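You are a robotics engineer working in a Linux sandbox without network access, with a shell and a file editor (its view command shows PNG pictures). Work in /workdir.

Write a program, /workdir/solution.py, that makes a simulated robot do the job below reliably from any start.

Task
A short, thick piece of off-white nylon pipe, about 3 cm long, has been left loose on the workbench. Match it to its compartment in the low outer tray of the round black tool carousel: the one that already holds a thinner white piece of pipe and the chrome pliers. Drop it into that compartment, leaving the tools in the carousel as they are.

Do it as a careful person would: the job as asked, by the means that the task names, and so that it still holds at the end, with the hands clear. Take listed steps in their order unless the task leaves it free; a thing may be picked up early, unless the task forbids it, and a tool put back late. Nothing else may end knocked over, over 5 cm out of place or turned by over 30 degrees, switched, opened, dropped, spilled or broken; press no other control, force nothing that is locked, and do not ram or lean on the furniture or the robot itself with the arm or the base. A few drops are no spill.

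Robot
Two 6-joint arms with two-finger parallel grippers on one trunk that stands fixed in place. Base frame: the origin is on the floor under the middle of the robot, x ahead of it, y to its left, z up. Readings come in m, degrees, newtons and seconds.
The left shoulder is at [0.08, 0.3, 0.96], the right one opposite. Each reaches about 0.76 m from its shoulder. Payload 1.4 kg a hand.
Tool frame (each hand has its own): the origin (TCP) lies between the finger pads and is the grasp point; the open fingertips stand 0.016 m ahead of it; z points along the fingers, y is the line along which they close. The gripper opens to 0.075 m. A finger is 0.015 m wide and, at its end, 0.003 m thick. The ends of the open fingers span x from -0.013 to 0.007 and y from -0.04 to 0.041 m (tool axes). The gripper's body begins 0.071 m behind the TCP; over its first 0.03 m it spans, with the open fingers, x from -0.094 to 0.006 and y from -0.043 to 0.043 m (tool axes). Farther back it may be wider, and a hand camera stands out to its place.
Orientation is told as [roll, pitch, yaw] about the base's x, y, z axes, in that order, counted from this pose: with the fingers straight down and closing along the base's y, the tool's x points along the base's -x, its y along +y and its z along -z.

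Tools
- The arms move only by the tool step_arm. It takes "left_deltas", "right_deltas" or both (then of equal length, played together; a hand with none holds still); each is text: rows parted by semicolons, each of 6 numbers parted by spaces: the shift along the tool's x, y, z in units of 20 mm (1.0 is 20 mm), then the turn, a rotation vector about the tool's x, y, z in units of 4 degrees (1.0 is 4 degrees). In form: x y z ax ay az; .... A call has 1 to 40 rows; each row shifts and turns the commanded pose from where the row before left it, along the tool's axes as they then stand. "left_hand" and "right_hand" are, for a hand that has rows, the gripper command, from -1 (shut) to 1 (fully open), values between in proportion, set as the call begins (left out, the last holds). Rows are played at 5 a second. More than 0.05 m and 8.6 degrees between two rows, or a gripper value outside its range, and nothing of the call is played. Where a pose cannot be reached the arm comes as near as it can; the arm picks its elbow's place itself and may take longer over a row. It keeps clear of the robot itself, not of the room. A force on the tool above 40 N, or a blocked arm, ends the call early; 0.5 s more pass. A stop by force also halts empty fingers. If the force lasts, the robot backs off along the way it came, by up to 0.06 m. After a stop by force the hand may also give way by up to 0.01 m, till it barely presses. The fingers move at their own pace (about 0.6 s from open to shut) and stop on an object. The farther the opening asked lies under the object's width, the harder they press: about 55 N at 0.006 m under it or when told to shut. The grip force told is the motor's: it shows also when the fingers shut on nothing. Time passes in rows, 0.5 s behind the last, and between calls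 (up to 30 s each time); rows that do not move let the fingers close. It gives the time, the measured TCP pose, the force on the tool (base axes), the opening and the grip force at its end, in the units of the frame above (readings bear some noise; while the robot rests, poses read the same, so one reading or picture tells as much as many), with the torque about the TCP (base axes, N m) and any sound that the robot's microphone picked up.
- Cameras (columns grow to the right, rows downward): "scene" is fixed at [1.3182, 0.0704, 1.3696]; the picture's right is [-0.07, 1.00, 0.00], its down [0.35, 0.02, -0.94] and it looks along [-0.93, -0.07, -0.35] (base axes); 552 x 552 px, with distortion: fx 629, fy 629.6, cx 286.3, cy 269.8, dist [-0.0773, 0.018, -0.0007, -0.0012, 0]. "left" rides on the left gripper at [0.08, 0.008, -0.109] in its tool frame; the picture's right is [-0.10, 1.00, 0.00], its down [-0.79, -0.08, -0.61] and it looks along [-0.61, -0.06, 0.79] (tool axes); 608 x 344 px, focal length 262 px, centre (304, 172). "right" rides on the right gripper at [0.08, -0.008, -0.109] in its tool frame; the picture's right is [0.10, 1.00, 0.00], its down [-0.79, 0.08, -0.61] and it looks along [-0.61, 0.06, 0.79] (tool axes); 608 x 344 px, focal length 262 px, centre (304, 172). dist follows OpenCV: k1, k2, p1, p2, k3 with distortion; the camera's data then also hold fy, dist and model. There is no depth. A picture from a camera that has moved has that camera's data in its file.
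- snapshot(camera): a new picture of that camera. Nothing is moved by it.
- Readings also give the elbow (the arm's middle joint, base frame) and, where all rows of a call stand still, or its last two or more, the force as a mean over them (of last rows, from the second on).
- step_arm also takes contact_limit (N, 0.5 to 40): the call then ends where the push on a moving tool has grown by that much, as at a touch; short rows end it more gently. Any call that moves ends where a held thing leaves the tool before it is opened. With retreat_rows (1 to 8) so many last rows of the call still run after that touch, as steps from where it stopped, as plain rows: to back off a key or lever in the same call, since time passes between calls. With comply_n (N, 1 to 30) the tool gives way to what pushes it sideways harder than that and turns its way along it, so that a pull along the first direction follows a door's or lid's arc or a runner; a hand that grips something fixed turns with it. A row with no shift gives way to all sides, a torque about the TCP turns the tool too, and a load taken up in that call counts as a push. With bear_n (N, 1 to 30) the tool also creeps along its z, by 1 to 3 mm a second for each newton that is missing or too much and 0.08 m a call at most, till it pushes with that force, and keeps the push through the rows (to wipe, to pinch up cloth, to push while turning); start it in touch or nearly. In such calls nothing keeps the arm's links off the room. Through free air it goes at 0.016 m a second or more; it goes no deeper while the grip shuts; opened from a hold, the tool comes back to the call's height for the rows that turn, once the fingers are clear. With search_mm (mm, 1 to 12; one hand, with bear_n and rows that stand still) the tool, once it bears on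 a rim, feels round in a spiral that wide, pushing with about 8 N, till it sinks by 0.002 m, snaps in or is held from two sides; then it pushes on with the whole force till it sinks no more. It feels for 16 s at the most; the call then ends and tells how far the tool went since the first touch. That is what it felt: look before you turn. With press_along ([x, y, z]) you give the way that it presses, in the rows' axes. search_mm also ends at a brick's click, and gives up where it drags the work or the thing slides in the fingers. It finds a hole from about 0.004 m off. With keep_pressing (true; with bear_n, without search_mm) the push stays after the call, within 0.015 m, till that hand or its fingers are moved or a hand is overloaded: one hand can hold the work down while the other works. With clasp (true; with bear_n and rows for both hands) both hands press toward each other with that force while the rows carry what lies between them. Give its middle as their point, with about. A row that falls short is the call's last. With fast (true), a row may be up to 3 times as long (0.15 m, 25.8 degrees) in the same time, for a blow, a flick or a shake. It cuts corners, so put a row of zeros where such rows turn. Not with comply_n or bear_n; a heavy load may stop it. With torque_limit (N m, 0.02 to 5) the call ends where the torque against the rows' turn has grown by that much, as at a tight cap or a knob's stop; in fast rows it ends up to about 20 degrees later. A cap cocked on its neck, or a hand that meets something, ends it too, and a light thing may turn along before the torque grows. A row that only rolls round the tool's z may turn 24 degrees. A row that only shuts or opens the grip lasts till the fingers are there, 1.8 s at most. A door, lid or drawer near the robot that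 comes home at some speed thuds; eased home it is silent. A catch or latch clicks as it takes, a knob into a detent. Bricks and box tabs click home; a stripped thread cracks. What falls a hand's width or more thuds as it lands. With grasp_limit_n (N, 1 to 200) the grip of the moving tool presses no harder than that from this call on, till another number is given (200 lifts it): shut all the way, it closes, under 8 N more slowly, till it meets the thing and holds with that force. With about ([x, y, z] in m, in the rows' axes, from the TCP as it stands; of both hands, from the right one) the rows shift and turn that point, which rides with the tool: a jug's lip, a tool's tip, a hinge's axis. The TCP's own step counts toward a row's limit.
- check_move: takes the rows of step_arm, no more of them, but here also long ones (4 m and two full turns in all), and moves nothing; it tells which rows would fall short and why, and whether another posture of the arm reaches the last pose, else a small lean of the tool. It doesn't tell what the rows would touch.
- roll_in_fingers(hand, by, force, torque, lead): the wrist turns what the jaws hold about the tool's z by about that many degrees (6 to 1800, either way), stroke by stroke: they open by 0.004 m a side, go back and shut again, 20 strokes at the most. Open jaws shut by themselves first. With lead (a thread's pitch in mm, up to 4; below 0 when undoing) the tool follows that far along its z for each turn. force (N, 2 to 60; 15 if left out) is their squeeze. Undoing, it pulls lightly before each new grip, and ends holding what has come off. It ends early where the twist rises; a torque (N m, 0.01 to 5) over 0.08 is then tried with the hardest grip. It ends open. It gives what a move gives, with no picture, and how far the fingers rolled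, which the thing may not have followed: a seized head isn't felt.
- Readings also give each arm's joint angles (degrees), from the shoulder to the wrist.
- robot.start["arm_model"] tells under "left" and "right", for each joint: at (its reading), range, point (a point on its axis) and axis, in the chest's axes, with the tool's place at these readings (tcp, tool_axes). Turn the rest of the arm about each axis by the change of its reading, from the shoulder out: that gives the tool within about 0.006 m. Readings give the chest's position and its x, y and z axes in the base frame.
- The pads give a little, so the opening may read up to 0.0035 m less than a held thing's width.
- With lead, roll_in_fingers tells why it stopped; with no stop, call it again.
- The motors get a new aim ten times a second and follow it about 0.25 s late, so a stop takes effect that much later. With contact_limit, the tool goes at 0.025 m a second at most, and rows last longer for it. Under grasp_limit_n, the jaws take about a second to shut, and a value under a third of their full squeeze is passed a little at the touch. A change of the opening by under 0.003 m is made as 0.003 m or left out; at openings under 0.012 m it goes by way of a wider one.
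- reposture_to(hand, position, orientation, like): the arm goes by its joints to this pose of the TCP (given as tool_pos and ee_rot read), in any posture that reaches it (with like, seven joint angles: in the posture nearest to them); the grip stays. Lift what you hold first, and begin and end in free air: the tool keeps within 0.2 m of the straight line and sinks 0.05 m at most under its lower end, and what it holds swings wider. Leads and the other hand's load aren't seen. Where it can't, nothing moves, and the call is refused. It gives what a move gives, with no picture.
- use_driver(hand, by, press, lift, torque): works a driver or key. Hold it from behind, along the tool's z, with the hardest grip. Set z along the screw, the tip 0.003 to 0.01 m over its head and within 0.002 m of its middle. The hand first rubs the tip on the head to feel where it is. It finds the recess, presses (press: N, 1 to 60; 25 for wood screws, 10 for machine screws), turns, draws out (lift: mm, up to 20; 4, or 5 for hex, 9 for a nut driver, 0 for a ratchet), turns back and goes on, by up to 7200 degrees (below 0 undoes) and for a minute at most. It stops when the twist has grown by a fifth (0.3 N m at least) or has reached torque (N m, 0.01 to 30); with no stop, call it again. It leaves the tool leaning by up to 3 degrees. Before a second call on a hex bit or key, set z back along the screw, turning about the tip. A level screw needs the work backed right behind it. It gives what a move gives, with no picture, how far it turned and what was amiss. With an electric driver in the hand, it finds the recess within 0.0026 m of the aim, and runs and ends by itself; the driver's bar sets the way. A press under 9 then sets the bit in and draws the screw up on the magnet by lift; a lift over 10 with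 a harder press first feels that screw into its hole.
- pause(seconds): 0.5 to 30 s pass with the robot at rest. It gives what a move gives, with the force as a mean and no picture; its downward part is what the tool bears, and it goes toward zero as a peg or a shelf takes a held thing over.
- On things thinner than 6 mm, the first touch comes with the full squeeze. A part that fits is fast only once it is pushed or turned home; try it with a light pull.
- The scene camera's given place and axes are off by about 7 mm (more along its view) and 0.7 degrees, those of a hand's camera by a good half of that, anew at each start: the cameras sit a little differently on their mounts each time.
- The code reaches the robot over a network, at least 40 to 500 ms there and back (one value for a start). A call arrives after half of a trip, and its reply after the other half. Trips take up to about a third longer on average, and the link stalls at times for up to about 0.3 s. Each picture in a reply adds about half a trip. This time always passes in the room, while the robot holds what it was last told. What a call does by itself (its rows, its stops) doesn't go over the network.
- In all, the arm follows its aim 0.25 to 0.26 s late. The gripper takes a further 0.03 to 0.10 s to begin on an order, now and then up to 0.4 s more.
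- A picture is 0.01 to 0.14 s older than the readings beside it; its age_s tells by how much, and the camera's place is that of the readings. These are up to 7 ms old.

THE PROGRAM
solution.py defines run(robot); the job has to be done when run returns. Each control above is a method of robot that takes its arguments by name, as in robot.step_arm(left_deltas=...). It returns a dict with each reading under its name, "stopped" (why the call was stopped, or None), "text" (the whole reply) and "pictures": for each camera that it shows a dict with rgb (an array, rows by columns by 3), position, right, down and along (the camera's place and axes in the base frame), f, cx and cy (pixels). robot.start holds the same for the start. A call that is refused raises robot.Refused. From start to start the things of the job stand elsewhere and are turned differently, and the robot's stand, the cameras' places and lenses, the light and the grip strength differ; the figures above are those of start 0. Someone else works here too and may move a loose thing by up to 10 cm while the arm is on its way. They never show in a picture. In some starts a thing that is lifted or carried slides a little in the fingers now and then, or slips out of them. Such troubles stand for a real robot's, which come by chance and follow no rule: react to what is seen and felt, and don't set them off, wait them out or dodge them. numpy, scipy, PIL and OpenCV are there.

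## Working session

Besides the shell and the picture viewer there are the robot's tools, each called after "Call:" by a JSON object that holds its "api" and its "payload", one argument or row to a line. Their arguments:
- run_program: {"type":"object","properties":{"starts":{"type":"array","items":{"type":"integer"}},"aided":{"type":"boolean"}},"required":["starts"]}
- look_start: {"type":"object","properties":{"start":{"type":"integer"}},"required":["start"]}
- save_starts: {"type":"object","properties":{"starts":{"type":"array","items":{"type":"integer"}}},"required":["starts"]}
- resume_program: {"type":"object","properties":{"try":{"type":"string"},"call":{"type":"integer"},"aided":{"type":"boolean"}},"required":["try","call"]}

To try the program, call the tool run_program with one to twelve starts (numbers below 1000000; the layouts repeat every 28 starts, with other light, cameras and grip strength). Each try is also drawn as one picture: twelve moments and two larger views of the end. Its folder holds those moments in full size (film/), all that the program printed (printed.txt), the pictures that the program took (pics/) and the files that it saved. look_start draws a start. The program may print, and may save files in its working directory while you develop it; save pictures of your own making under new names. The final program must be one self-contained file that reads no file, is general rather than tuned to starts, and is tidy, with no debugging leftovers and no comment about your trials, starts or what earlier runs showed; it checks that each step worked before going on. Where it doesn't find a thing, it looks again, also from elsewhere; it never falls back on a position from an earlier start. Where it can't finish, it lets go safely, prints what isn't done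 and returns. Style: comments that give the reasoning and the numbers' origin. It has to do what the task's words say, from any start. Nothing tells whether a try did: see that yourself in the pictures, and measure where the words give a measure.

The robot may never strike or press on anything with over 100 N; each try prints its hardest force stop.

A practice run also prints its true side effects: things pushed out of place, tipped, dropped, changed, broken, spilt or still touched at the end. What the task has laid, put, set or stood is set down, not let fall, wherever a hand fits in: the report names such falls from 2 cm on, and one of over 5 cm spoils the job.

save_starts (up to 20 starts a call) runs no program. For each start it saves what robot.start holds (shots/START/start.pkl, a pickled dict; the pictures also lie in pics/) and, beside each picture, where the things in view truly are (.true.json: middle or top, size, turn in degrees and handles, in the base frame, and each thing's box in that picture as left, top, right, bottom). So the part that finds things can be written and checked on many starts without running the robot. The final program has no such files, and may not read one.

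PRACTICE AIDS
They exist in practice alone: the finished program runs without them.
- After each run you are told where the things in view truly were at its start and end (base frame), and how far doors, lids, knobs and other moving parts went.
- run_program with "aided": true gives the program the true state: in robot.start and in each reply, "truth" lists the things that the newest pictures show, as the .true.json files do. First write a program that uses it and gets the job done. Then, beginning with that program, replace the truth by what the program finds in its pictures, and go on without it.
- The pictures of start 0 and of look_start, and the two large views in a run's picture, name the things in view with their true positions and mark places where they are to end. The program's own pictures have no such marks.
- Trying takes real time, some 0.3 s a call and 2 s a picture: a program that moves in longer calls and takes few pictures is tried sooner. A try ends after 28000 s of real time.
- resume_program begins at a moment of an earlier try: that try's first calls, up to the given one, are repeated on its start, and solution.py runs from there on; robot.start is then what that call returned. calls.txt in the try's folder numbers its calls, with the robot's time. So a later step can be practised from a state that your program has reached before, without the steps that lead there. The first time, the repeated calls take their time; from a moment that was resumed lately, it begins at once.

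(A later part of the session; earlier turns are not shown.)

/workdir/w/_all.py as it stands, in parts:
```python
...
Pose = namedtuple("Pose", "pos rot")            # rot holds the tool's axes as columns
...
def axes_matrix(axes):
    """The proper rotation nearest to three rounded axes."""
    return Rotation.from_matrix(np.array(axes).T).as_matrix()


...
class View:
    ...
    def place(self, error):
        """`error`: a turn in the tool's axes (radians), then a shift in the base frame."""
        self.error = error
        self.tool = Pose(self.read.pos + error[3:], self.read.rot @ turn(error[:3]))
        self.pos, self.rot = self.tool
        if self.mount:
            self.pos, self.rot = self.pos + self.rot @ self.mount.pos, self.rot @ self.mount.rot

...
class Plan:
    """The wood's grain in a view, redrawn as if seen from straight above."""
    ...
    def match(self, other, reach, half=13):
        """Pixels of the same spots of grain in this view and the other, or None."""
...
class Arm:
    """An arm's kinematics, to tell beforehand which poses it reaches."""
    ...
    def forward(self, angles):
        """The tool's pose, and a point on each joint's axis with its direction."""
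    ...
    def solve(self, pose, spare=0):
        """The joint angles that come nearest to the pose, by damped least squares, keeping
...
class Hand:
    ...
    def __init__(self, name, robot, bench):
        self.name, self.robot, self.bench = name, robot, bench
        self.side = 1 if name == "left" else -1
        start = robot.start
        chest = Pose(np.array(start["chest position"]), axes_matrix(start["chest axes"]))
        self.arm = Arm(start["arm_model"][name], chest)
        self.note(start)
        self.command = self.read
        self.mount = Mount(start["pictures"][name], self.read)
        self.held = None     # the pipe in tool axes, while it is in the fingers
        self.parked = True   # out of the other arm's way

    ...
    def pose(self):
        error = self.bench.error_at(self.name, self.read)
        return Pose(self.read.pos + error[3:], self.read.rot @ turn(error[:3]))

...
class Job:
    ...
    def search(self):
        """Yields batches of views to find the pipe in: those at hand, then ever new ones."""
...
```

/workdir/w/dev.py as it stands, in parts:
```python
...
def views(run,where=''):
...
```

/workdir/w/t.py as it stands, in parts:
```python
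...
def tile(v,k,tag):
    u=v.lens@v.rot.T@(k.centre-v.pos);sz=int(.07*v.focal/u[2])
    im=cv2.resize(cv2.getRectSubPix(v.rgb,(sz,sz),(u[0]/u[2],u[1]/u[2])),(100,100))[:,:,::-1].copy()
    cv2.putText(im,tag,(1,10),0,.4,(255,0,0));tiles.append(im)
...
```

View /workdir/w/z.png

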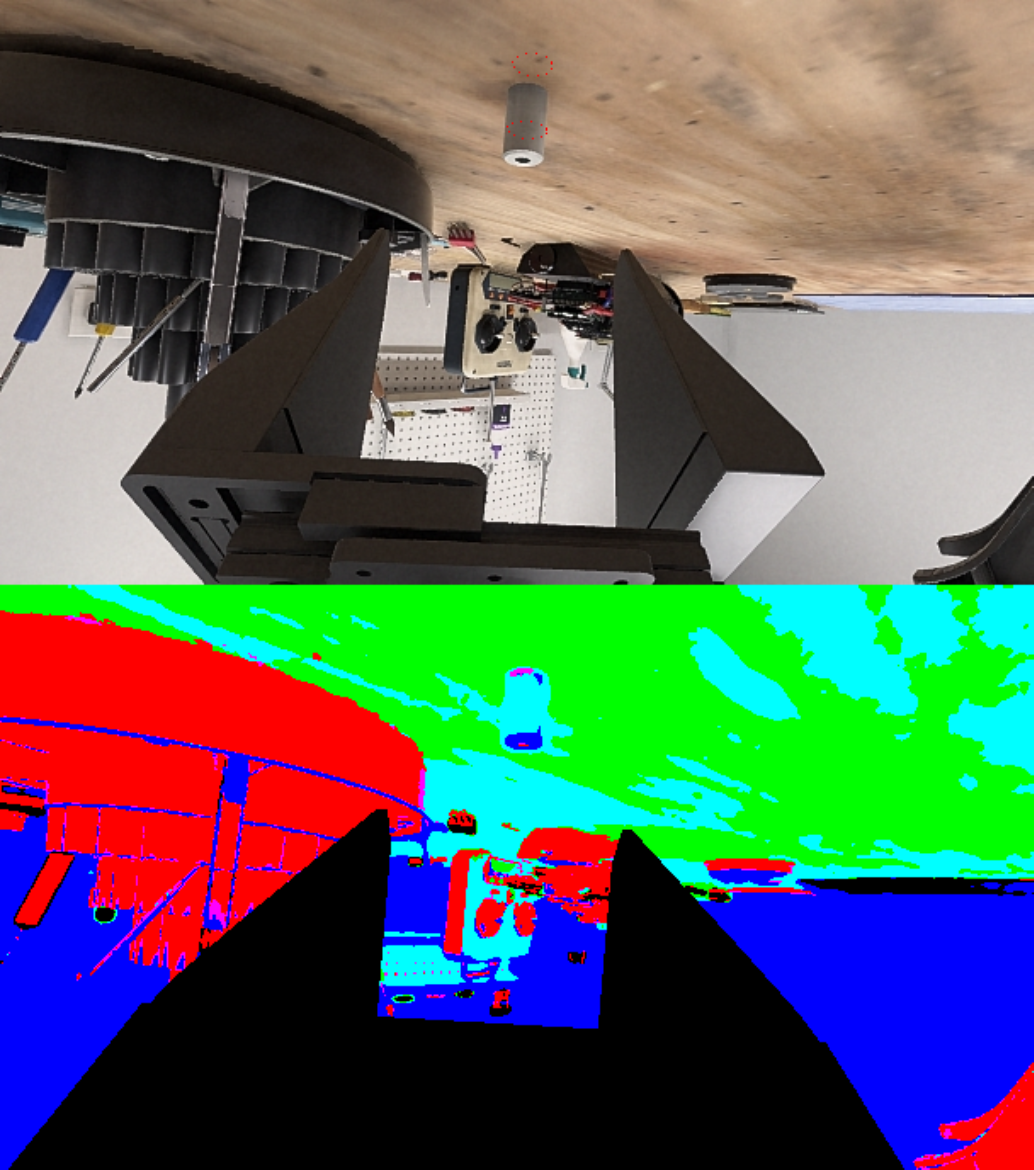

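```bash
cd /workdir && cat > w/q.py <<'E'
exec(open('w/dev.py').read())
V=views('009_start11')
v=[x for x in V if x.n==16][0]
others=[Plan(x) for x in V if x.n!=16 and x.n<30]
e0=v.error.copy()
for dp in np.arange(-5,5.1,1):
  for dz in (-0.012,-0.006,0,0.006,0.012):
    v.place(e0+[0,np.radians(dp),0,0,0,dz]); P=Plan(v)
    r=[P.match(o,0.02) for o in others]
    n=[len(x[0]) if x else 0 for x in r]
    if sum(n): print(dp,dz,P.valid.sum(),n,v.pos)
L=pickle.load(open('runs/009_start11/log.pkl','rb'))
for n in (11,13,15,17,24): print(n,L[n][2]['right_joint angles'],L[n][2]['right_ee_rot'])
print(L[16][2]['pictures']['right'].get('age_s'))
E
python w/q.py
```

```text
-5.0 -0.012 21876 [0, 0, 0, 0, 0, 0, 6, 0, 0, 0, 6, 6, 9, 0, 0] [ 0.319 -0.122  0.927]
-4.0 -0.012 22275 [0, 0, 0, 0, 0, 7, 13, 6, 6, 0, 11, 10, 13, 7, 0] [ 0.319 -0.122  0.93 ]
-3.0 -0.012 22899 [0, 0, 0, 0, 0, 7, 14, 6, 12, 0, 18, 11, 21, 7, 0] [ 0.319 -0.122  0.932]
-2.0 -0.012 23525 [0, 0, 0, 0, 6, 13, 17, 10, 14, 0, 21, 18, 23, 12, 0] [ 0.319 -0.122  0.934]
-2.0 -0.006 24980 [0, 0, 0, 0, 0, 0, 0, 0, 0, 0, 0, 6, 8, 0, 0] [ 0.319 -0.122  0.94 ]
-1.0 -0.012 24166 [0, 0, 0, 0, 6, 18, 25, 11, 21, 9, 32, 20, 26, 15, 0] [ 0.319 -0.122  0.937]
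-1.0 -0.006 25630 [0, 0, 0, 0, 0, 0, 7, 0, 0, 0, 10, 10, 13, 9, 0] [ 0.319 -0.122  0.943]
0.0 -0.012 24820 [0, 17, 0, 16, 8, 20, 30, 15, 20, 13, 34, 23, 30, 15, 0] [ 0.319 -0.122  0.939]
0.0 -0.006 26274 [0, 0, 0, 0, 0, 6, 12, 0, 11, 0, 17, 14, 16, 11, 0] [ 0.319 -0.122  0.945]
1.0 -0.012 25505 [0, 19, 0, 24, 7, 25, 35, 16, 24, 14, 34, 25, 31, 17, 6] [ 0.319 -0.121  0.941]
1.0 -0.006 26957 [0, 0, 0, 0, 6, 9, 14, 0, 16, 14, 26, 24, 26, 20, 9] [ 0.319 -0.121  0.947]
2.0 -0.012 26191 [0, 21, 0, 21, 6, 27, 34, 12, 23, 15, 30, 24, 32, 17, 0] [ 0.319 -0.121  0.944]
2.0 -0.006 27648 [0, 0, 0, 10, 7, 22, 25, 7, 23, 14, 36, 31, 36, 20, 8] [ 0.319 -0.121  0.95 ]
2.0 0 29087 [0, 0, 0, 0, 0, 0, 6, 0, 6, 0, 8, 0, 7, 6, 0] [ 0.319 -0.121  0.956]
3.0 -0.012 26895 [0, 19, 0, 12, 0, 22, 28, 14, 19, 7, 28, 23, 30, 11, 0] [ 0.319 -0.121  0.946]
3.0 -0.006 28355 [0, 17, 0, 18, 7, 21, 28, 15, 27, 12, 35, 24, 32, 20, 0] [ 0.319 -0.121  0.952]
3.0 0 29786 [0, 0, 0, 0, 6, 0, 6, 0, 9, 13, 16, 13, 14, 18, 10] [ 0.319 -0.121  0.958]
4.0 -0.012 27619 [0, 12, 0, 0, 0, 14, 22, 11, 11, 0, 22, 14, 22, 6, 0] [ 0.319 -0.121  0.948]
4.0 -0.006 29087 [0, 18, 0, 14, 6, 19, 30, 13, 22, 8, 27, 18, 28, 14, 0] [ 0.319 -0.121  0.954]
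4.0 0 30521 [0, 0, 0, 11, 6, 9, 14, 0, 14, 9, 19, 16, 19, 16, 6] [ 0.319 -0.121  0.96 ]
5.0 -0.012 28371 [0, 8, 0, 0, 0, 11, 20, 6, 10, 0, 20, 10, 23, 7, 0] [ 0.32  -0.121  0.951]
5.0 -0.006 29827 [0, 16, 0, 11, 0, 17, 26, 12, 17, 0, 21, 17, 29, 9, 0] [ 0.32  -0.121  0.957]
5.0 0 31266 [0, 7, 0, 10, 6, 10, 12, 0, 15, 9, 19, 18, 16, 15, 0] [ 0.32  -0.121  0.963]
5.0 0.006 32677 [0, 0, 0, 0, 6, 0, 6, 0, 8, 8, 8, 6, 8, 9, 0] [ 0.32  -0.121  0.969]
11 [15.6, 27.3, 0.0, 60.0, 62.9, 83.9, -15.1] [-2.7, -30.3, 33.0]
13 [26.9, 31.0, 0.0, 53.8, 67.1, 101.5, 17.4] [-1.8, -30.1, 7.0]
15 [36.8, 7.1, 0.0, 119.3, -0.6, 92.4, 1.0] [-1.0, -54.3, 35.1]
17 [36.8, 37.1, 0.0, 46.5, 77.1, 91.1, 1.7] [-0.5, -19.3, 35.1]
24 [31.3, 24.6, 0.0, 78.4, 54.5, 102.0, 29.9] [1.6, -25.4, -1.4]
0.116
```

```bash
cd /workdir && for d in runs/00[789]_start*; do echo $d; grep -A1 -E "snapshot.*(hover_over|pick_up \[|deliver)" $d/log.txt | grep " view " | cut -c1-120; done 2>/dev/null | head -130
```

```text
runs/007_start0
      view right err [-0.28, 2.29, -4.96] [-0.4, -2.0, -6.5] links [14, 14, 13, 7, 9] tips 2
      view right err [-0.34, 2.31, -4.98] [-1.1, -3.0, -7.6] links [11, 13, 10, 11, 7] tips 2
      view right err [-0.25, 2.27, -4.92] [-0.4, -2.4, -6.6] links [19, 19, 15, 15, 13] tips 2
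      view right err [-0.27, 2.27, -4.98] [-1.2, -3.3, -7.3] links [20, 17, 11, 12, 12] tips 2
      view right err [-0.68, 1.71, -3.68] [0.6, -2.5, -3.8] links [10, 7, 6, 6, 6] tips 2
      view right err [-0.74, 1.7, -3.78] [0.2, -2.1, -2.4] links [15, 16, 16, 23, 19] tips 2
runs/007_start25
      view left err [-1.41, -0.08, -0.91] [-2.4, 2.3, 3.6] links [23, 18, 15, 6] tips 2
      view left err [-1.32, -0.12, -0.86] [-1.9, 2.0, 3.3] links [23, 18, 16, 11, 12] tips 2
      view right err [0.59, 1.95, -0.78] [2.2, -4.5, -6.2] links [36, 26, 31, 17, 14] tips 2
      view right err [0.78, 1.99, -0.87] [2.5, -4.6, -6.5] links [31, 29, 27, 21, 13] tips 2
      view right err [0.09, 1.73, 0.19] [0.8, -3.5, -6.5] links [16, 13, 14, 10, 10] tips 2
      view right err [-0.05, 1.65, -0.12] [-1.1, -3.4, -1.7] links [25, 33, 29, 12, 23] tips 2
runs/007_start26
      view right err [0.35, 2.84, 0.58] [4.8, -7.9, -9.4] links [19, 21, 18] tips 2
      view right err [0.27, 2.85, 0.53] [4.8, -7.8, -9.3] links [16, 16, 14, 11] tips 2
      view right err [-0.56, 2.32, 2.12] [4.1, -5.2, -8.8] links [12, 13, 9, 6] tips 2
      view right err [-0.81, 2.38, 1.41] [1.9, -6.0, -2.2] links [27, 35, 36, 13, 8] tips 2
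runs/007_start4
      view right err [-0.56, 1.09, 1.11] [0.6, -6.8, -3.5] links [32, 26, 20, 20, 13] tips 2
      view right err [-0.6, 1.12, 1.01] [0.3, -6.5, -3.2] links [27, 21, 17, 20, 20] tips 2
      view right err [-0.75, 0.66, 1.49] [-0.0, -7.3, -1.5] links [17, 17, 12, 11, 11] tips 2
      view right err [-0.72, 0.55, 1.55] [-0.2, -6.8, -1.0] links [23, 11, 11, 10, 25] tips 2
runs/008_start1
      view right err [0.46, -0.57, -0.2] [-5.3, 0.9, -1.7] links [24, 9, 7, 11, 16] tips 2
      view right err [0.42, -0.52, -0.29] [-4.8, 0.3, -1.9] links [20, 23, 14, 10] tips 2
      view right err [0.42, -1.08, 0.23] [-3.5, 0.8, 3.3] links [20, 19, 16, 16, 11] tips 2
      view right err [0.5, -1.1, 0.47] [-2.1, 1.9, 1.7] links [20, 23, 30, 23, 10] tips 2
runs/008_start14
      view left err [0.17, 2.0, -3.23] [-1.1, 2.9, -6.3] links [18, 10, 18, 8, 8] tips 1
      view right err [1.34, 1.36, -0.85] [1.3, -3.1, -5.5] links [34, 16, 15, 11, 9] tips 2
      view right err [1.4, 1.39, -0.91] [0.8, -2.7, -5.8] links [27, 27, 20, 8, 15] tips 2
      view right err [0.91, 1.49, -0.19] [1.3, -1.8, -4.7] links [21, 21, 10, 9, 9] tips 2
      view right err [0.9, 1.58, -0.29] [0.2, -2.1, -3.3] links [17, 12, 11, 31, 15] tips 2
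runs/008_start19
      view left err [-2.15, 2.14, -0.72] [-1.4, 6.6, -5.7] links [29, 14, 20, 9] tips 2
      view left err [-2.15, 2.21, -0.77] [-1.5, 5.8, -5.8] links [26, 22, 28, 21, 12] tips 2
      view right err [1.69, 1.86, -5.18] [3.4, -4.5, -8.5] links [32, 26, 16, 13, 9] tips 2
      view right err [1.67, 1.84, -5.27] [3.7, -4.7, -8.4] links [30, 29, 27, 12, 9] tips 2
      view right err [0.96, 2.12, -3.81] [2.8, 0.3, -9.4] links [23, 18, 14, 11, 10] tips 2
      view right err [0.95, 2.22, -4.44] [1.2, -0.3, -3.1] links [29, 38, 35, 13, 20] tips 2
runs/008_start2
      view right err [-0.17, 2.07, 4.81] [-2.9, -7.1, -7.6] links [26, 11, 11, 37, 22] tips 2
      view right err [-0.2, 2.09, 4.7] [-2.5, -7.3, -7.5] links [38, 31, 32, 28, 8] tips 2
      view right err [-0.71, 1.0, 5.95] [-3.8, -3.3, -4.4] links [16, 13, 13, 9, 9] tips 2
      view right err [-0.68, 1.27, 5.46] [-3.6, -2.9, -1.9] links [21, 11, 12] tips 2
runs/008_start20
      view left err [-0.45, -0.53, -2.14] [-2.6, 0.2, 3.8] links [9] tips 1
      view left err [-0.72, -0.56, -2.21] [-3.1, -0.9, 4.2] links [6] tips 1
      view left err [-0.53, -0.56, -2.09] [-2.6, -1.9, 4.3] links [15, 28, 9, 21, 8] tips 1
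      view left err [-0.47, -0.57, -2.13] [-2.7, -1.5, 4.3] links [14, 15, 9, 14, 6] tips 1
      view right err [1.51, 0.24, -1.46] [-0.2, -0.5, 0.2] links [33, 27, 21, 23, 19] tips 1
      view right err [1.62, 0.26, -1.47] [-0.3, -0.7, 0.5] links [31, 30, 29, 19, 13] tips 1
      view right err [1.35, 0.58, -1.25] [-1.5, 0.0, -0.4] links [20, 18, 14, 13, 9] tips 1
      view right err [1.43, 0.61, -1.22] [-0.5, 0.8, 0.6] links [27, 15, 24, 17, 25] tips 1
runs/008_start21
      view left err [2.92, 2.36, 3.56] [4.4, 4.6, -8.8] links [12, 15, 20, 19, 7] tips 2
      view left err [2.78, 2.45, 3.58] [4.6, 5.2, -9.2] links [8] tips 2
      view left err [2.9, 2.0, 3.43] [4.7, 4.2, -8.1] links [] tips 2
      view left err [2.79, 2.42, 3.51] [4.3, 4.9, -9.0] links [] tips 2
      view left err [2.7, 2.51, 3.57] [4.4, 5.4, -9.2] links [] tips 2
      view right err [0.79, -2.46, 3.04] [-6.8, 0.9, 7.0] links [33, 25, 25, 23, 20] tips 2
      view right err [0.73, -2.46, 2.84] [-7.5, 1.3, 6.9] links [27, 26, 18, 17, 14] tips 2
      view right err [1.19, -2.44, 2.47] [-5.6, -3.8, 8.5] links [18, 17, 10, 13, 10] tips 2
      view right err [1.27, -2.53, 3.05] [-2.9, -1.2, 5.2] links [21, 11, 11, 24, 11] tips 2
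runs/008_start22
      view left err [0.53, 0.05, 4.58] [0.7, 3.5, 1.4] links [12, 27, 29, 8] tips 2
      view left err [0.49, 0.08, 4.61] [0.6, 3.3, 1.1] links [11, 12, 9] tips 2
      view right err [3.35, -1.1, -0.34] [0.0, 3.6, 6.6] links [31, 23, 17, 15, 15] tips 2
      view right err [3.28, -1.09, -0.57] [-0.6, 4.7, 6.2] links [30, 26, 24, 11, 11] tips 2
      view right err [3.37, -0.28, -0.49] [0.3, 1.6, 5.3] links [26, 14, 11, 12, 15] tips 2
      view right err [3.66, -0.41, -0.27] [1.4, 3.0, 4.3] links [21, 11, 25, 30, 30] tips 2
runs/008_start27
      view left err [-1.46, -0.59, -1.23] [-3.0, 0.5, 3.6] links [10, 11, 9] tips 2
      view left err [-1.43, -0.6, -1.19] [-3.3, 0.1, 3.6] links [12] tips 2
      view left err [-1.42, -0.67, -1.27] [-3.2, 0.5, 3.6] links [] tips 2
      view left err [-1.42, -0.7, -1.27] [-3.3, 0.7, 3.8] links [6] tips 2
      view left err [-0.88, -1.06, -1.15] [-3.1, -2.3, 4.4] links [13, 6, 10, 7] tips 2
      view left err [-0.88, -0.96, -1.2] [-3.2, -1.8, 5.2] links [10, 10, 9, 8, 6] tips 2
      view right err [0.46, 1.64, 0.15] [1.9, -2.6, -3.7] links [33, 26, 21, 17, 17] tips 2
      view right err [0.38, 1.64, -0.0] [1.3, -1.1, -3.8] links [31, 28, 23, 14, 11] tips 2
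      view right err [-0.02, 1.56, 1.1] [2.1, -1.3, -4.1] links [13, 13, 13, 10, 15] tips 2
      view right err [-0.12, 1.5, 1.05] [1.8, -1.5, -2.8] links [19, 13, 22, 17, 12] tips 2
runs/009_start10
      view right err [-0.31, -1.31, 1.69] [-3.1, 0.4, 5.1] links [32, 30, 24, 23, 21] tips 2
      view right err [-0.48, -1.29, 1.46] [-3.8, 1.5, 5.0] links [23, 19, 23, 14, 10] tips 2
      view right err [0.38, -1.47, 1.03] [-2.8, -3.5, 6.9] links [20, 18, 20, 16, 14] tips 2
      view right err [0.52, -1.71, 1.55] [-1.0, -2.1, 4.5] links [15, 27, 30] tips 2
runs/009_start11
      view right err [-0.99, 4.69, -0.1] [-1.5, -9.1, -6.0] links [] tips 2
      view left err [-1.18, 0.18, 2.5] [-1.1, 6.3, 2.8] links [6, 6, 6, 6] tips 2
runs/009_start12
      view right err [0.07, 1.8, 1.91] [-2.2, -7.2, -6.9] links [16, 19, 18, 20, 17] tips 2
      view right err [-0.03, 1.92, 1.87] [-2.3, -7.4, -7.2] links [27, 20, 15, 14, 20] tips 2
      view right err [-0.54, 1.55, 2.8] [-3.8, -5.2, -4.8] links [19, 16, 11, 9, 6] tips 2
      view right err [-0.39, 1.39, 2.74] [-4.2, -4.6, -2.6] links [17, 27, 8, 14, 15] tips 2
runs/009_start3
      view right err [-1.22, 1.86, 0.67] [-0.6, -6.5, -7.6] links [17, 15, 30, 20, 15] tips 2
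      view right err [-1.25, 1.98, 0.51] [-0.2, -7.4, -9.7] links [9, 9, 15, 12, 12] tips 2
      view right err [-1.29, 2.11, 0.51] [-0.1, -8.2, -10.1] links [19, 19, 16] tips 2
      view right err [-1.94, 0.39, 1.58] [-3.8, -3.6, -2.0] links [23, 13, 8, 15, 16] tips 2
      view right err [-2.07, 0.21, 1.61] [-2.8, -2.1, -0.8] links [28, 31, 30, 12, 30] tips 2
runs/009_start5
      view right err [-0.06, -2.81, -1.3] [-3.8, 0.3, 6.3] links [35, 21, 21] tips 1
      view right err [-0.23, -2.75, -1.44] [-5.5, 0.9, 6.9] links [20, 20, 14, 18] tips 1
      view right err [-0.05, -2.6, -1.38] [-4.1, 0.3, 5.4] links [40, 35, 27, 21, 27] tips 2
      view right err [-0.21, -2.64, -1.48] [-5.5, 0.7, 5.8] links [29, 37, 35, 27, 27] tips 2
      view right err [0.48, -2.75, -2.05] [-3.6, -4.2, 8.9] links [13, 6, 6, 9, 9] tips 2
      view right err [0.73, -2.75, -1.74] [-2.8, -3.0, 7.5] links [12, 20, 15, 17, 21] tips 2
runs/009_start7
      view right err [1.94, 1.39, 0.16] [0.4, -3.8, -3.5] links [30, 21, 18, 21, 15] tips 2
      view right err [1.87, 1.35, 0.1] [0.8, -3.5, -3.0] links [30, 26, 21, 17, 13] tips 2
      view right err [1.36, 1.72, 1.07] [0.5, -2.4, -4.0] links [26, 12, 11, 12, 6] tips 2
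      view right err [1.23, 1.84, 0.98] [-0.2, -3.3, -2.8] links [10, 17, 14] tips 2
runs/009_start8
      view right err [0.76, -0.09, -0.72] [-0.6, -2.7, -0.5] links [13, 13, 12] tips 2
      view right err [0.69, -0.12, -0.84] [-1.2, -0.8, 0.0] links [27, 22, 19, 17, 12] tips 2
      view right err [0.54, 0.42, -0.37] [1.1, -1.6, -1.5] links [8] tips 2
      view right err [0.77, 0.43, -0.28] [0.2, -1.6, -0.4] links [7, 26, 7, 6] tips 2
runs/009_start9
      view right err [0.74, 2.8, 0.35] [-0.3, -4.2, -10.5] links [26, 27, 26, 23, 20] tips 2
      view right err [0.74, 2.86, 0.33] [0.4, -5.3, -11.3] links [24, 18, 14, 14, 17] tips 2
      view right err [-0.15, 2.64, 2.04] [-0.1, -1.0, -8.7] links [10, 17, 7, 10, 12] tips 2
      view right err [-0.17, 2.72, 1.62] [-1.9, -2.2, -5.8] links [9, 16, 22, 29, 19, 8] tips 2
```

```bash
cd /workdir && cat > w/q.py <<'E'
exec(open('w/dev.py').read())
import re
def jac(arm,pose):
    tool,pts,axes=arm.forward(arm.solve(pose))
    return np.vstack([pose.rot.T@np.array(axes).T,np.cross(axes,tool.pos-pts).T])
D={}
for d in sorted(glob.glob('runs/00[789]_start*')):
    run=d.split('/')[1]
    L=pickle.load(open(d+'/log.pkl','rb'));S=L[0][2]
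    chest=Pose(np.array(S["chest position"]),axes_matrix(S["chest axes"]))
    V=views(run)
    lk=[eval(re.search(r'links (\[.*?\])',l)[1]) for l in open(d+'/log.txt') if ' view ' in l]
    for h in('left','right'):
        arm=Arm(S['arm_model'][h],chest)
        W=[v for v,k in zip(V,lk) if v.camera==h and sum(k)>20]
        if len(W)<6: continue
        J=np.array([jac(arm,v.read) for v in W]);E=np.array([v.error for v in W])
        D[run,h]=(J,E,[tuple(v.read) for v in W],jac(arm,V[1 if h=='left' else 2].read))
        sig=np.repeat([np.radians(.15),.001],3)
        A=np.concatenate([J,np.tile(np.eye(6),(len(W),1,1))],2)
        pr=np.r_[[np.radians(3)]*6,[np.radians(.5)]*3,[.004]*3]
        Aw=(A/sig[:,None]).reshape(-1,12);b=(E/sig).ravel()
        x=np.linalg.solve(Aw.T@Aw+np.diag(pr**-2.),Aw.T@b)
        r=E-A@x
        f=lambda e:np.r_[np.degrees(e[:3]),e[3:]*1000].round(1)
        print(run,h[0],len(W),'dq',np.degrees(x[:6]).round(1),'c',f(x[6:]),'res',f(r.std(0)),'raw',f(E.std(0)))
pickle.dump(D,open('w/JE.pkl','wb'))
E
python w/q.py
```

```text
007_start0 r 10 dq [-0.1  1.4 -1.5  1.9 -0.8 -4.4] c [ 0.4  0.2 -0.4  0.7 -0.1  3.2] res [0.1 0.2 0.3 1.  0.8 0.7] raw [0.3 0.3 0.5 0.8 0.9 2.9]
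007_start25 r 8 dq [-0.6 -0.1 -0.   2.1 -0.2 -0.8] c [ 0.4 -0.  -0.2  5.6  2.3 -0.8] res [0.1 0.1 0.2 0.8 0.8 1. ] raw [0.3 0.1 0.4 1.9 0.9 3. ]
007_start26 r 8 dq [-0.1  0.1 -0.1  2.8 -0.1  0.6] c [ 0.3 -0.1  0.  12.5 -3.1  1.1] res [0.1 0.1 0.1 0.5 0.7 1.5] raw [0.5 0.2 0.6 1.5 1.1 4.2]
007_start4 r 8 dq [-0.6  0.8 -0.5  0.6 -1.5  0.9] c [ 0.4  0.1 -0.1 -0.1 -5.1  3.5] res [0.1 0.2 0.1 0.6 0.7 1.1] raw [0.2 0.3 0.3 0.4 1.2 2. ]
008_start1 r 8 dq [-0.1  0.6 -0.1 -0.5 -0.7  0.5] c [ 1.  -0.8 -0.3 -4.7 -0.8  3.9] res [0.1 0.2 0.4 0.8 0.9 1.3] raw [0.1 0.3 0.4 1.5 1.  1.6]
008_start14 r 7 dq [ 0.2  1.  -1.3  1.6  1.  -0.2] c [ 0.5 -0.  -0.4  1.6 -1.3  0.9] res [0.1 0.2 0.1 1.3 0.5 0.9] raw [0.2 0.3 0.2 1.1 0.5 2.6]
008_start19 r 8 dq [ 0.3 -0.5  1.1  2.   1.4 -4.4] c [ 0.3 -0.7 -0.5 10.5  7.4  1.5] res [0.1 0.1 0.2 0.8 1.9 1. ] raw [0.4 0.3 0.5 1.6 3.3 3.6]
008_start2 r 8 dq [-0.5  0.2  0.3  1.4 -1.2  4.7] c [ 0.7 -0.1  0.   4.3 -4.6  2.5] res [0.2 0.2 0.2 0.7 0.5 1.3] raw [0.2 0.4 0.4 0.7 2.1 2.9]
008_start20 l 6 dq [ 0.6 -0.4  1.  -1.6  1.2  2.6] c [ 0.1  0.2 -0.1 -1.6  3.3  3.5] res [0.2 0.2 0.1 1.  1.1 0.7] raw [0.3 0.2 0.1 1.7 1.3 1.4]
008_start20 r 8 dq [-0.2 -0.2  0.6 -0.4  1.3 -1.2] c [ 0.1  0.1 -0.2 -2.4  5.8  2.4] res [0.1 0.2 0.1 0.5 0.5 0.3] raw [0.1 0.3 0.1 0.8 0.6 0.5]
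008_start21 r 9 dq [-0.6 -0.3  0.3 -2.5 -0.4  3.3] c [  0.4  -0.3  -0.4 -11.9  -2.4   2.1] res [0.1 0.3 0.2 1.1 1.  1.4] raw [0.6 0.3 0.4 2.1 2.1 2.1]
008_start22 r 9 dq [ 0.1 -0.3  0.4 -1.5  2.7  0.4] c [ 0.5  0.1 -0.4 -6.2  7.5  3.3] res [0.2 0.2 0.2 0.8 0.9 0.7] raw [0.3 0.6 0.1 0.7 1.4 1.2]
008_start27 l 7 dq [ 0.3  0.1  0.1 -1.1  0.9  1.7] c [-0.4 -0.2  0.1 -4.8  2.   3.3] res [0.2 0.1 0.2 1.2 1.  0.5] raw [0.3 0.2 0.1 1.7 1.3 0.8]
008_start27 r 8 dq [-0.4  0.5 -0.4  1.4  0.   0. ] c [-0.   0.   0.1  3.1  2.6  2.6] res [0.2 0.1 0.2 0.8 0.8 0.4] raw [0.3 0.1 0.4 0.9 0.7 1.8]
009_start10 r 9 dq [-0.6 -0.5  0.3 -1.5 -1.1  1.6] c [ 0.2  0.1 -0.2 -5.5 -1.   0.9] res [0.1 0.2 0.1 0.7 0.8 0.9] raw [0.6 0.2 0.4 1.3 1.6 1.3]
009_start11 r 9 dq [ 0.1  0.9 -1.3  5.7 -0.8  0.1] c [-0.2  0.1  0.1 15.4 -4.8 -1.3] res [0.1 0.1 0.2 1.2 1.1 1. ] raw [1.6 0.4 0.9 1.1 4.2 2.1]
009_start12 r 8 dq [-0.4  0.7 -0.4  1.3 -0.5  2.3] c [ 0.3  0.  -0.3 -0.  -3.6  3.2] res [0.2 0.2 0.2 1.1 0.9 1.2] raw [0.3 0.2 0.4 1.  1.8 2.8]
009_start3 r 10 dq [-1.   0.8 -0.2  1.3 -3.   0.9] c [ 0.8 -0.4 -0.6  2.1 -3.2  3.4] res [0.2 0.4 0.2 1.3 0.9 1.9] raw [0.5 0.7 0.5 1.3 2.9 3.9]
009_start5 r 11 dq [-0.3 -0.   0.2 -2.4 -0.9 -0.8] c [  0.4  -0.7  -0.5 -10.5  -3.    2.5] res [0.2 0.3 0.3 1.5 0.6 1.2] raw [0.5 0.3 0.5 2.2 1.8 2. ]
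009_start7 r 8 dq [ 0.   0.6 -0.4  1.1  1.7  0.3] c [ 0.2 -0.  -0.   0.1  0.9  3.4] res [0.2 0.2 0.2 0.6 0.5 0.8] raw [0.2 0.3 0.4 1.  0.6 2.3]
009_start8 r 7 dq [ 0.2  0.4 -0.3  0.1  0.7 -0.4] c [ 0.1 -0.2 -0.  -1.5 -1.2  2. ] res [0.1 0.1 0.2 0.6 0.8 0.7] raw [0.1 0.2 0.2 0.5 1.  0.9]
009_start9 r 8 dq [ 0.1  1.  -0.6  2.2  0.9  0.8] c [ 0.  -0.  -0.1  3.8 -0.5  3.2] res [0.2 0.2 0.2 0.6 0.5 1. ] raw [0.5 0.3 0.6 0.9 1.3 3.7]
```

```bash
cd /workdir && cat > w/q.py <<'E'
import pickle,numpy as np
from scipy.optimize import minimize
np.set_printoptions(precision=2,suppress=True,linewidth=200)
D=pickle.load(open('w/JE.pkl','rb'))
U=np.repeat([180/np.pi,1000],3)
def cov(d,p,mode):
    J,E,P,J0=d;n=len(J)
    pos=np.array([a for a,b in P]);rot=np.array([b for a,b in P])
    ap=((pos[:,None]-pos)**2).sum(-1)/.3**2+((rot[:,None]-rot)**2).sum((-1,-2))/2
    K=np.kron(np.ones((n,n)),np.diag(np.repeat(p[0:2],3)**2))+np.kron(np.exp(-ap/2),np.diag(np.repeat(p[2:4],3)**2))+np.kron(np.eye(n),np.diag(np.repeat(p[4:6],3)**2))
    if mode=='gp': return K
    A=J.copy()
    if 'sub' in mode: A[:,3:]-=J0[3:]
    if 'tur' in mode:
        for i in range(n):
            ax=rot[i]@J[i,:3,1];a=np.arctan2(ax[1],ax[0]);a=(a)%np.pi-np.pi/2
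            R=np.array([[np.cos(a),-np.sin(a),0],[np.sin(a),np.cos(a),0],[0,0,1]]);A[i,3:]-=R@J0[3:]
    A=(A*U[:,None]).reshape(-1,6)*np.radians(np.repeat(p[6:8],3))
    K=K+A@A.T
    if 'tool' in mode:
        B=np.concatenate([0*rot,rot],1).reshape(-1,3)*p[8];K=K+B@B.T
    return K
def nll(lp,mode):
    s=0
    for d in D.values():
        K=cov(d,np.exp(lp),mode);e=(d[1]*U).ravel()
        s+=.5*e@np.linalg.solve(K,e)+.5*np.linalg.slogdet(K)[1]
    return s
for mode in('gp','joint','sub','tur','tool','sub tool'):
    r=minimize(nll,np.log([1,4,.3,2,.1,.5,.5,2,3]),args=(mode,),method='L-BFGS-B')
    R=[]
    for d in D.values():
        K=cov(d,np.exp(r.x),mode);e=(d[1]*U).ravel()
        lean=[np.degrees(np.arccos(-b[2,2])) for a,b in d[2]]
        k=[i for i,l in enumerate(lean) if l>45]
        if not k or k[0]<2: continue
        k=k[0]*6
        R.append(e[k:k+6]-K[k:k+6,:k]@np.linalg.solve(K[:k,:k],e[:k]))
    R=np.array(R);print(mode,round(r.fun),np.exp(r.x),'rms',np.sqrt((R**2).mean(0)),'max',abs(R).max(0))
E
python w/q.py
```

```text
gp 230 [1.59 1.27 0.89 3.27 0.06 0.46 0.5  2.   3.  ] rms [0.2  0.39 0.28 1.96 2.05 3.62] max [0.43 1.16 0.66 4.62 4.47 7.53]
joint -173 [0.   4.71 0.35 1.86 0.06 0.51 0.2  1.76 3.  ] rms [0.18 0.3  0.27 1.32 1.45 2.27] max [0.38 0.75 0.69 2.8  2.51 4.02]
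sub -239 [0.   1.   0.35 1.86 0.05 0.51 0.18 1.79 3.  ] rms [0.19 0.31 0.28 1.42 1.62 1.99] max [0.38 0.75 0.68 2.63 3.32 3.55]
tur -151 [0.   0.77 0.35 2.67 0.06 0.47 0.14 1.81 3.  ] rms [0.19 0.3  0.27 1.41 2.55 1.87] max [0.39 0.75 0.67 3.34 5.49 3.53]
tool -185 [0.   4.84 0.35 1.54 0.06 0.51 0.21 1.77 1.82] rms [0.17 0.3  0.27 1.12 1.28 2.18] max [0.38 0.75 0.68 2.   2.54 3.82]
sub tool -251 [0.   0.76 0.35 1.6  0.06 0.52 0.2  1.79 1.4 ] rms [0.19 0.3  0.27 1.27 1.41 1.97] max [0.38 0.75 0.68 2.49 2.88 3.68]
```

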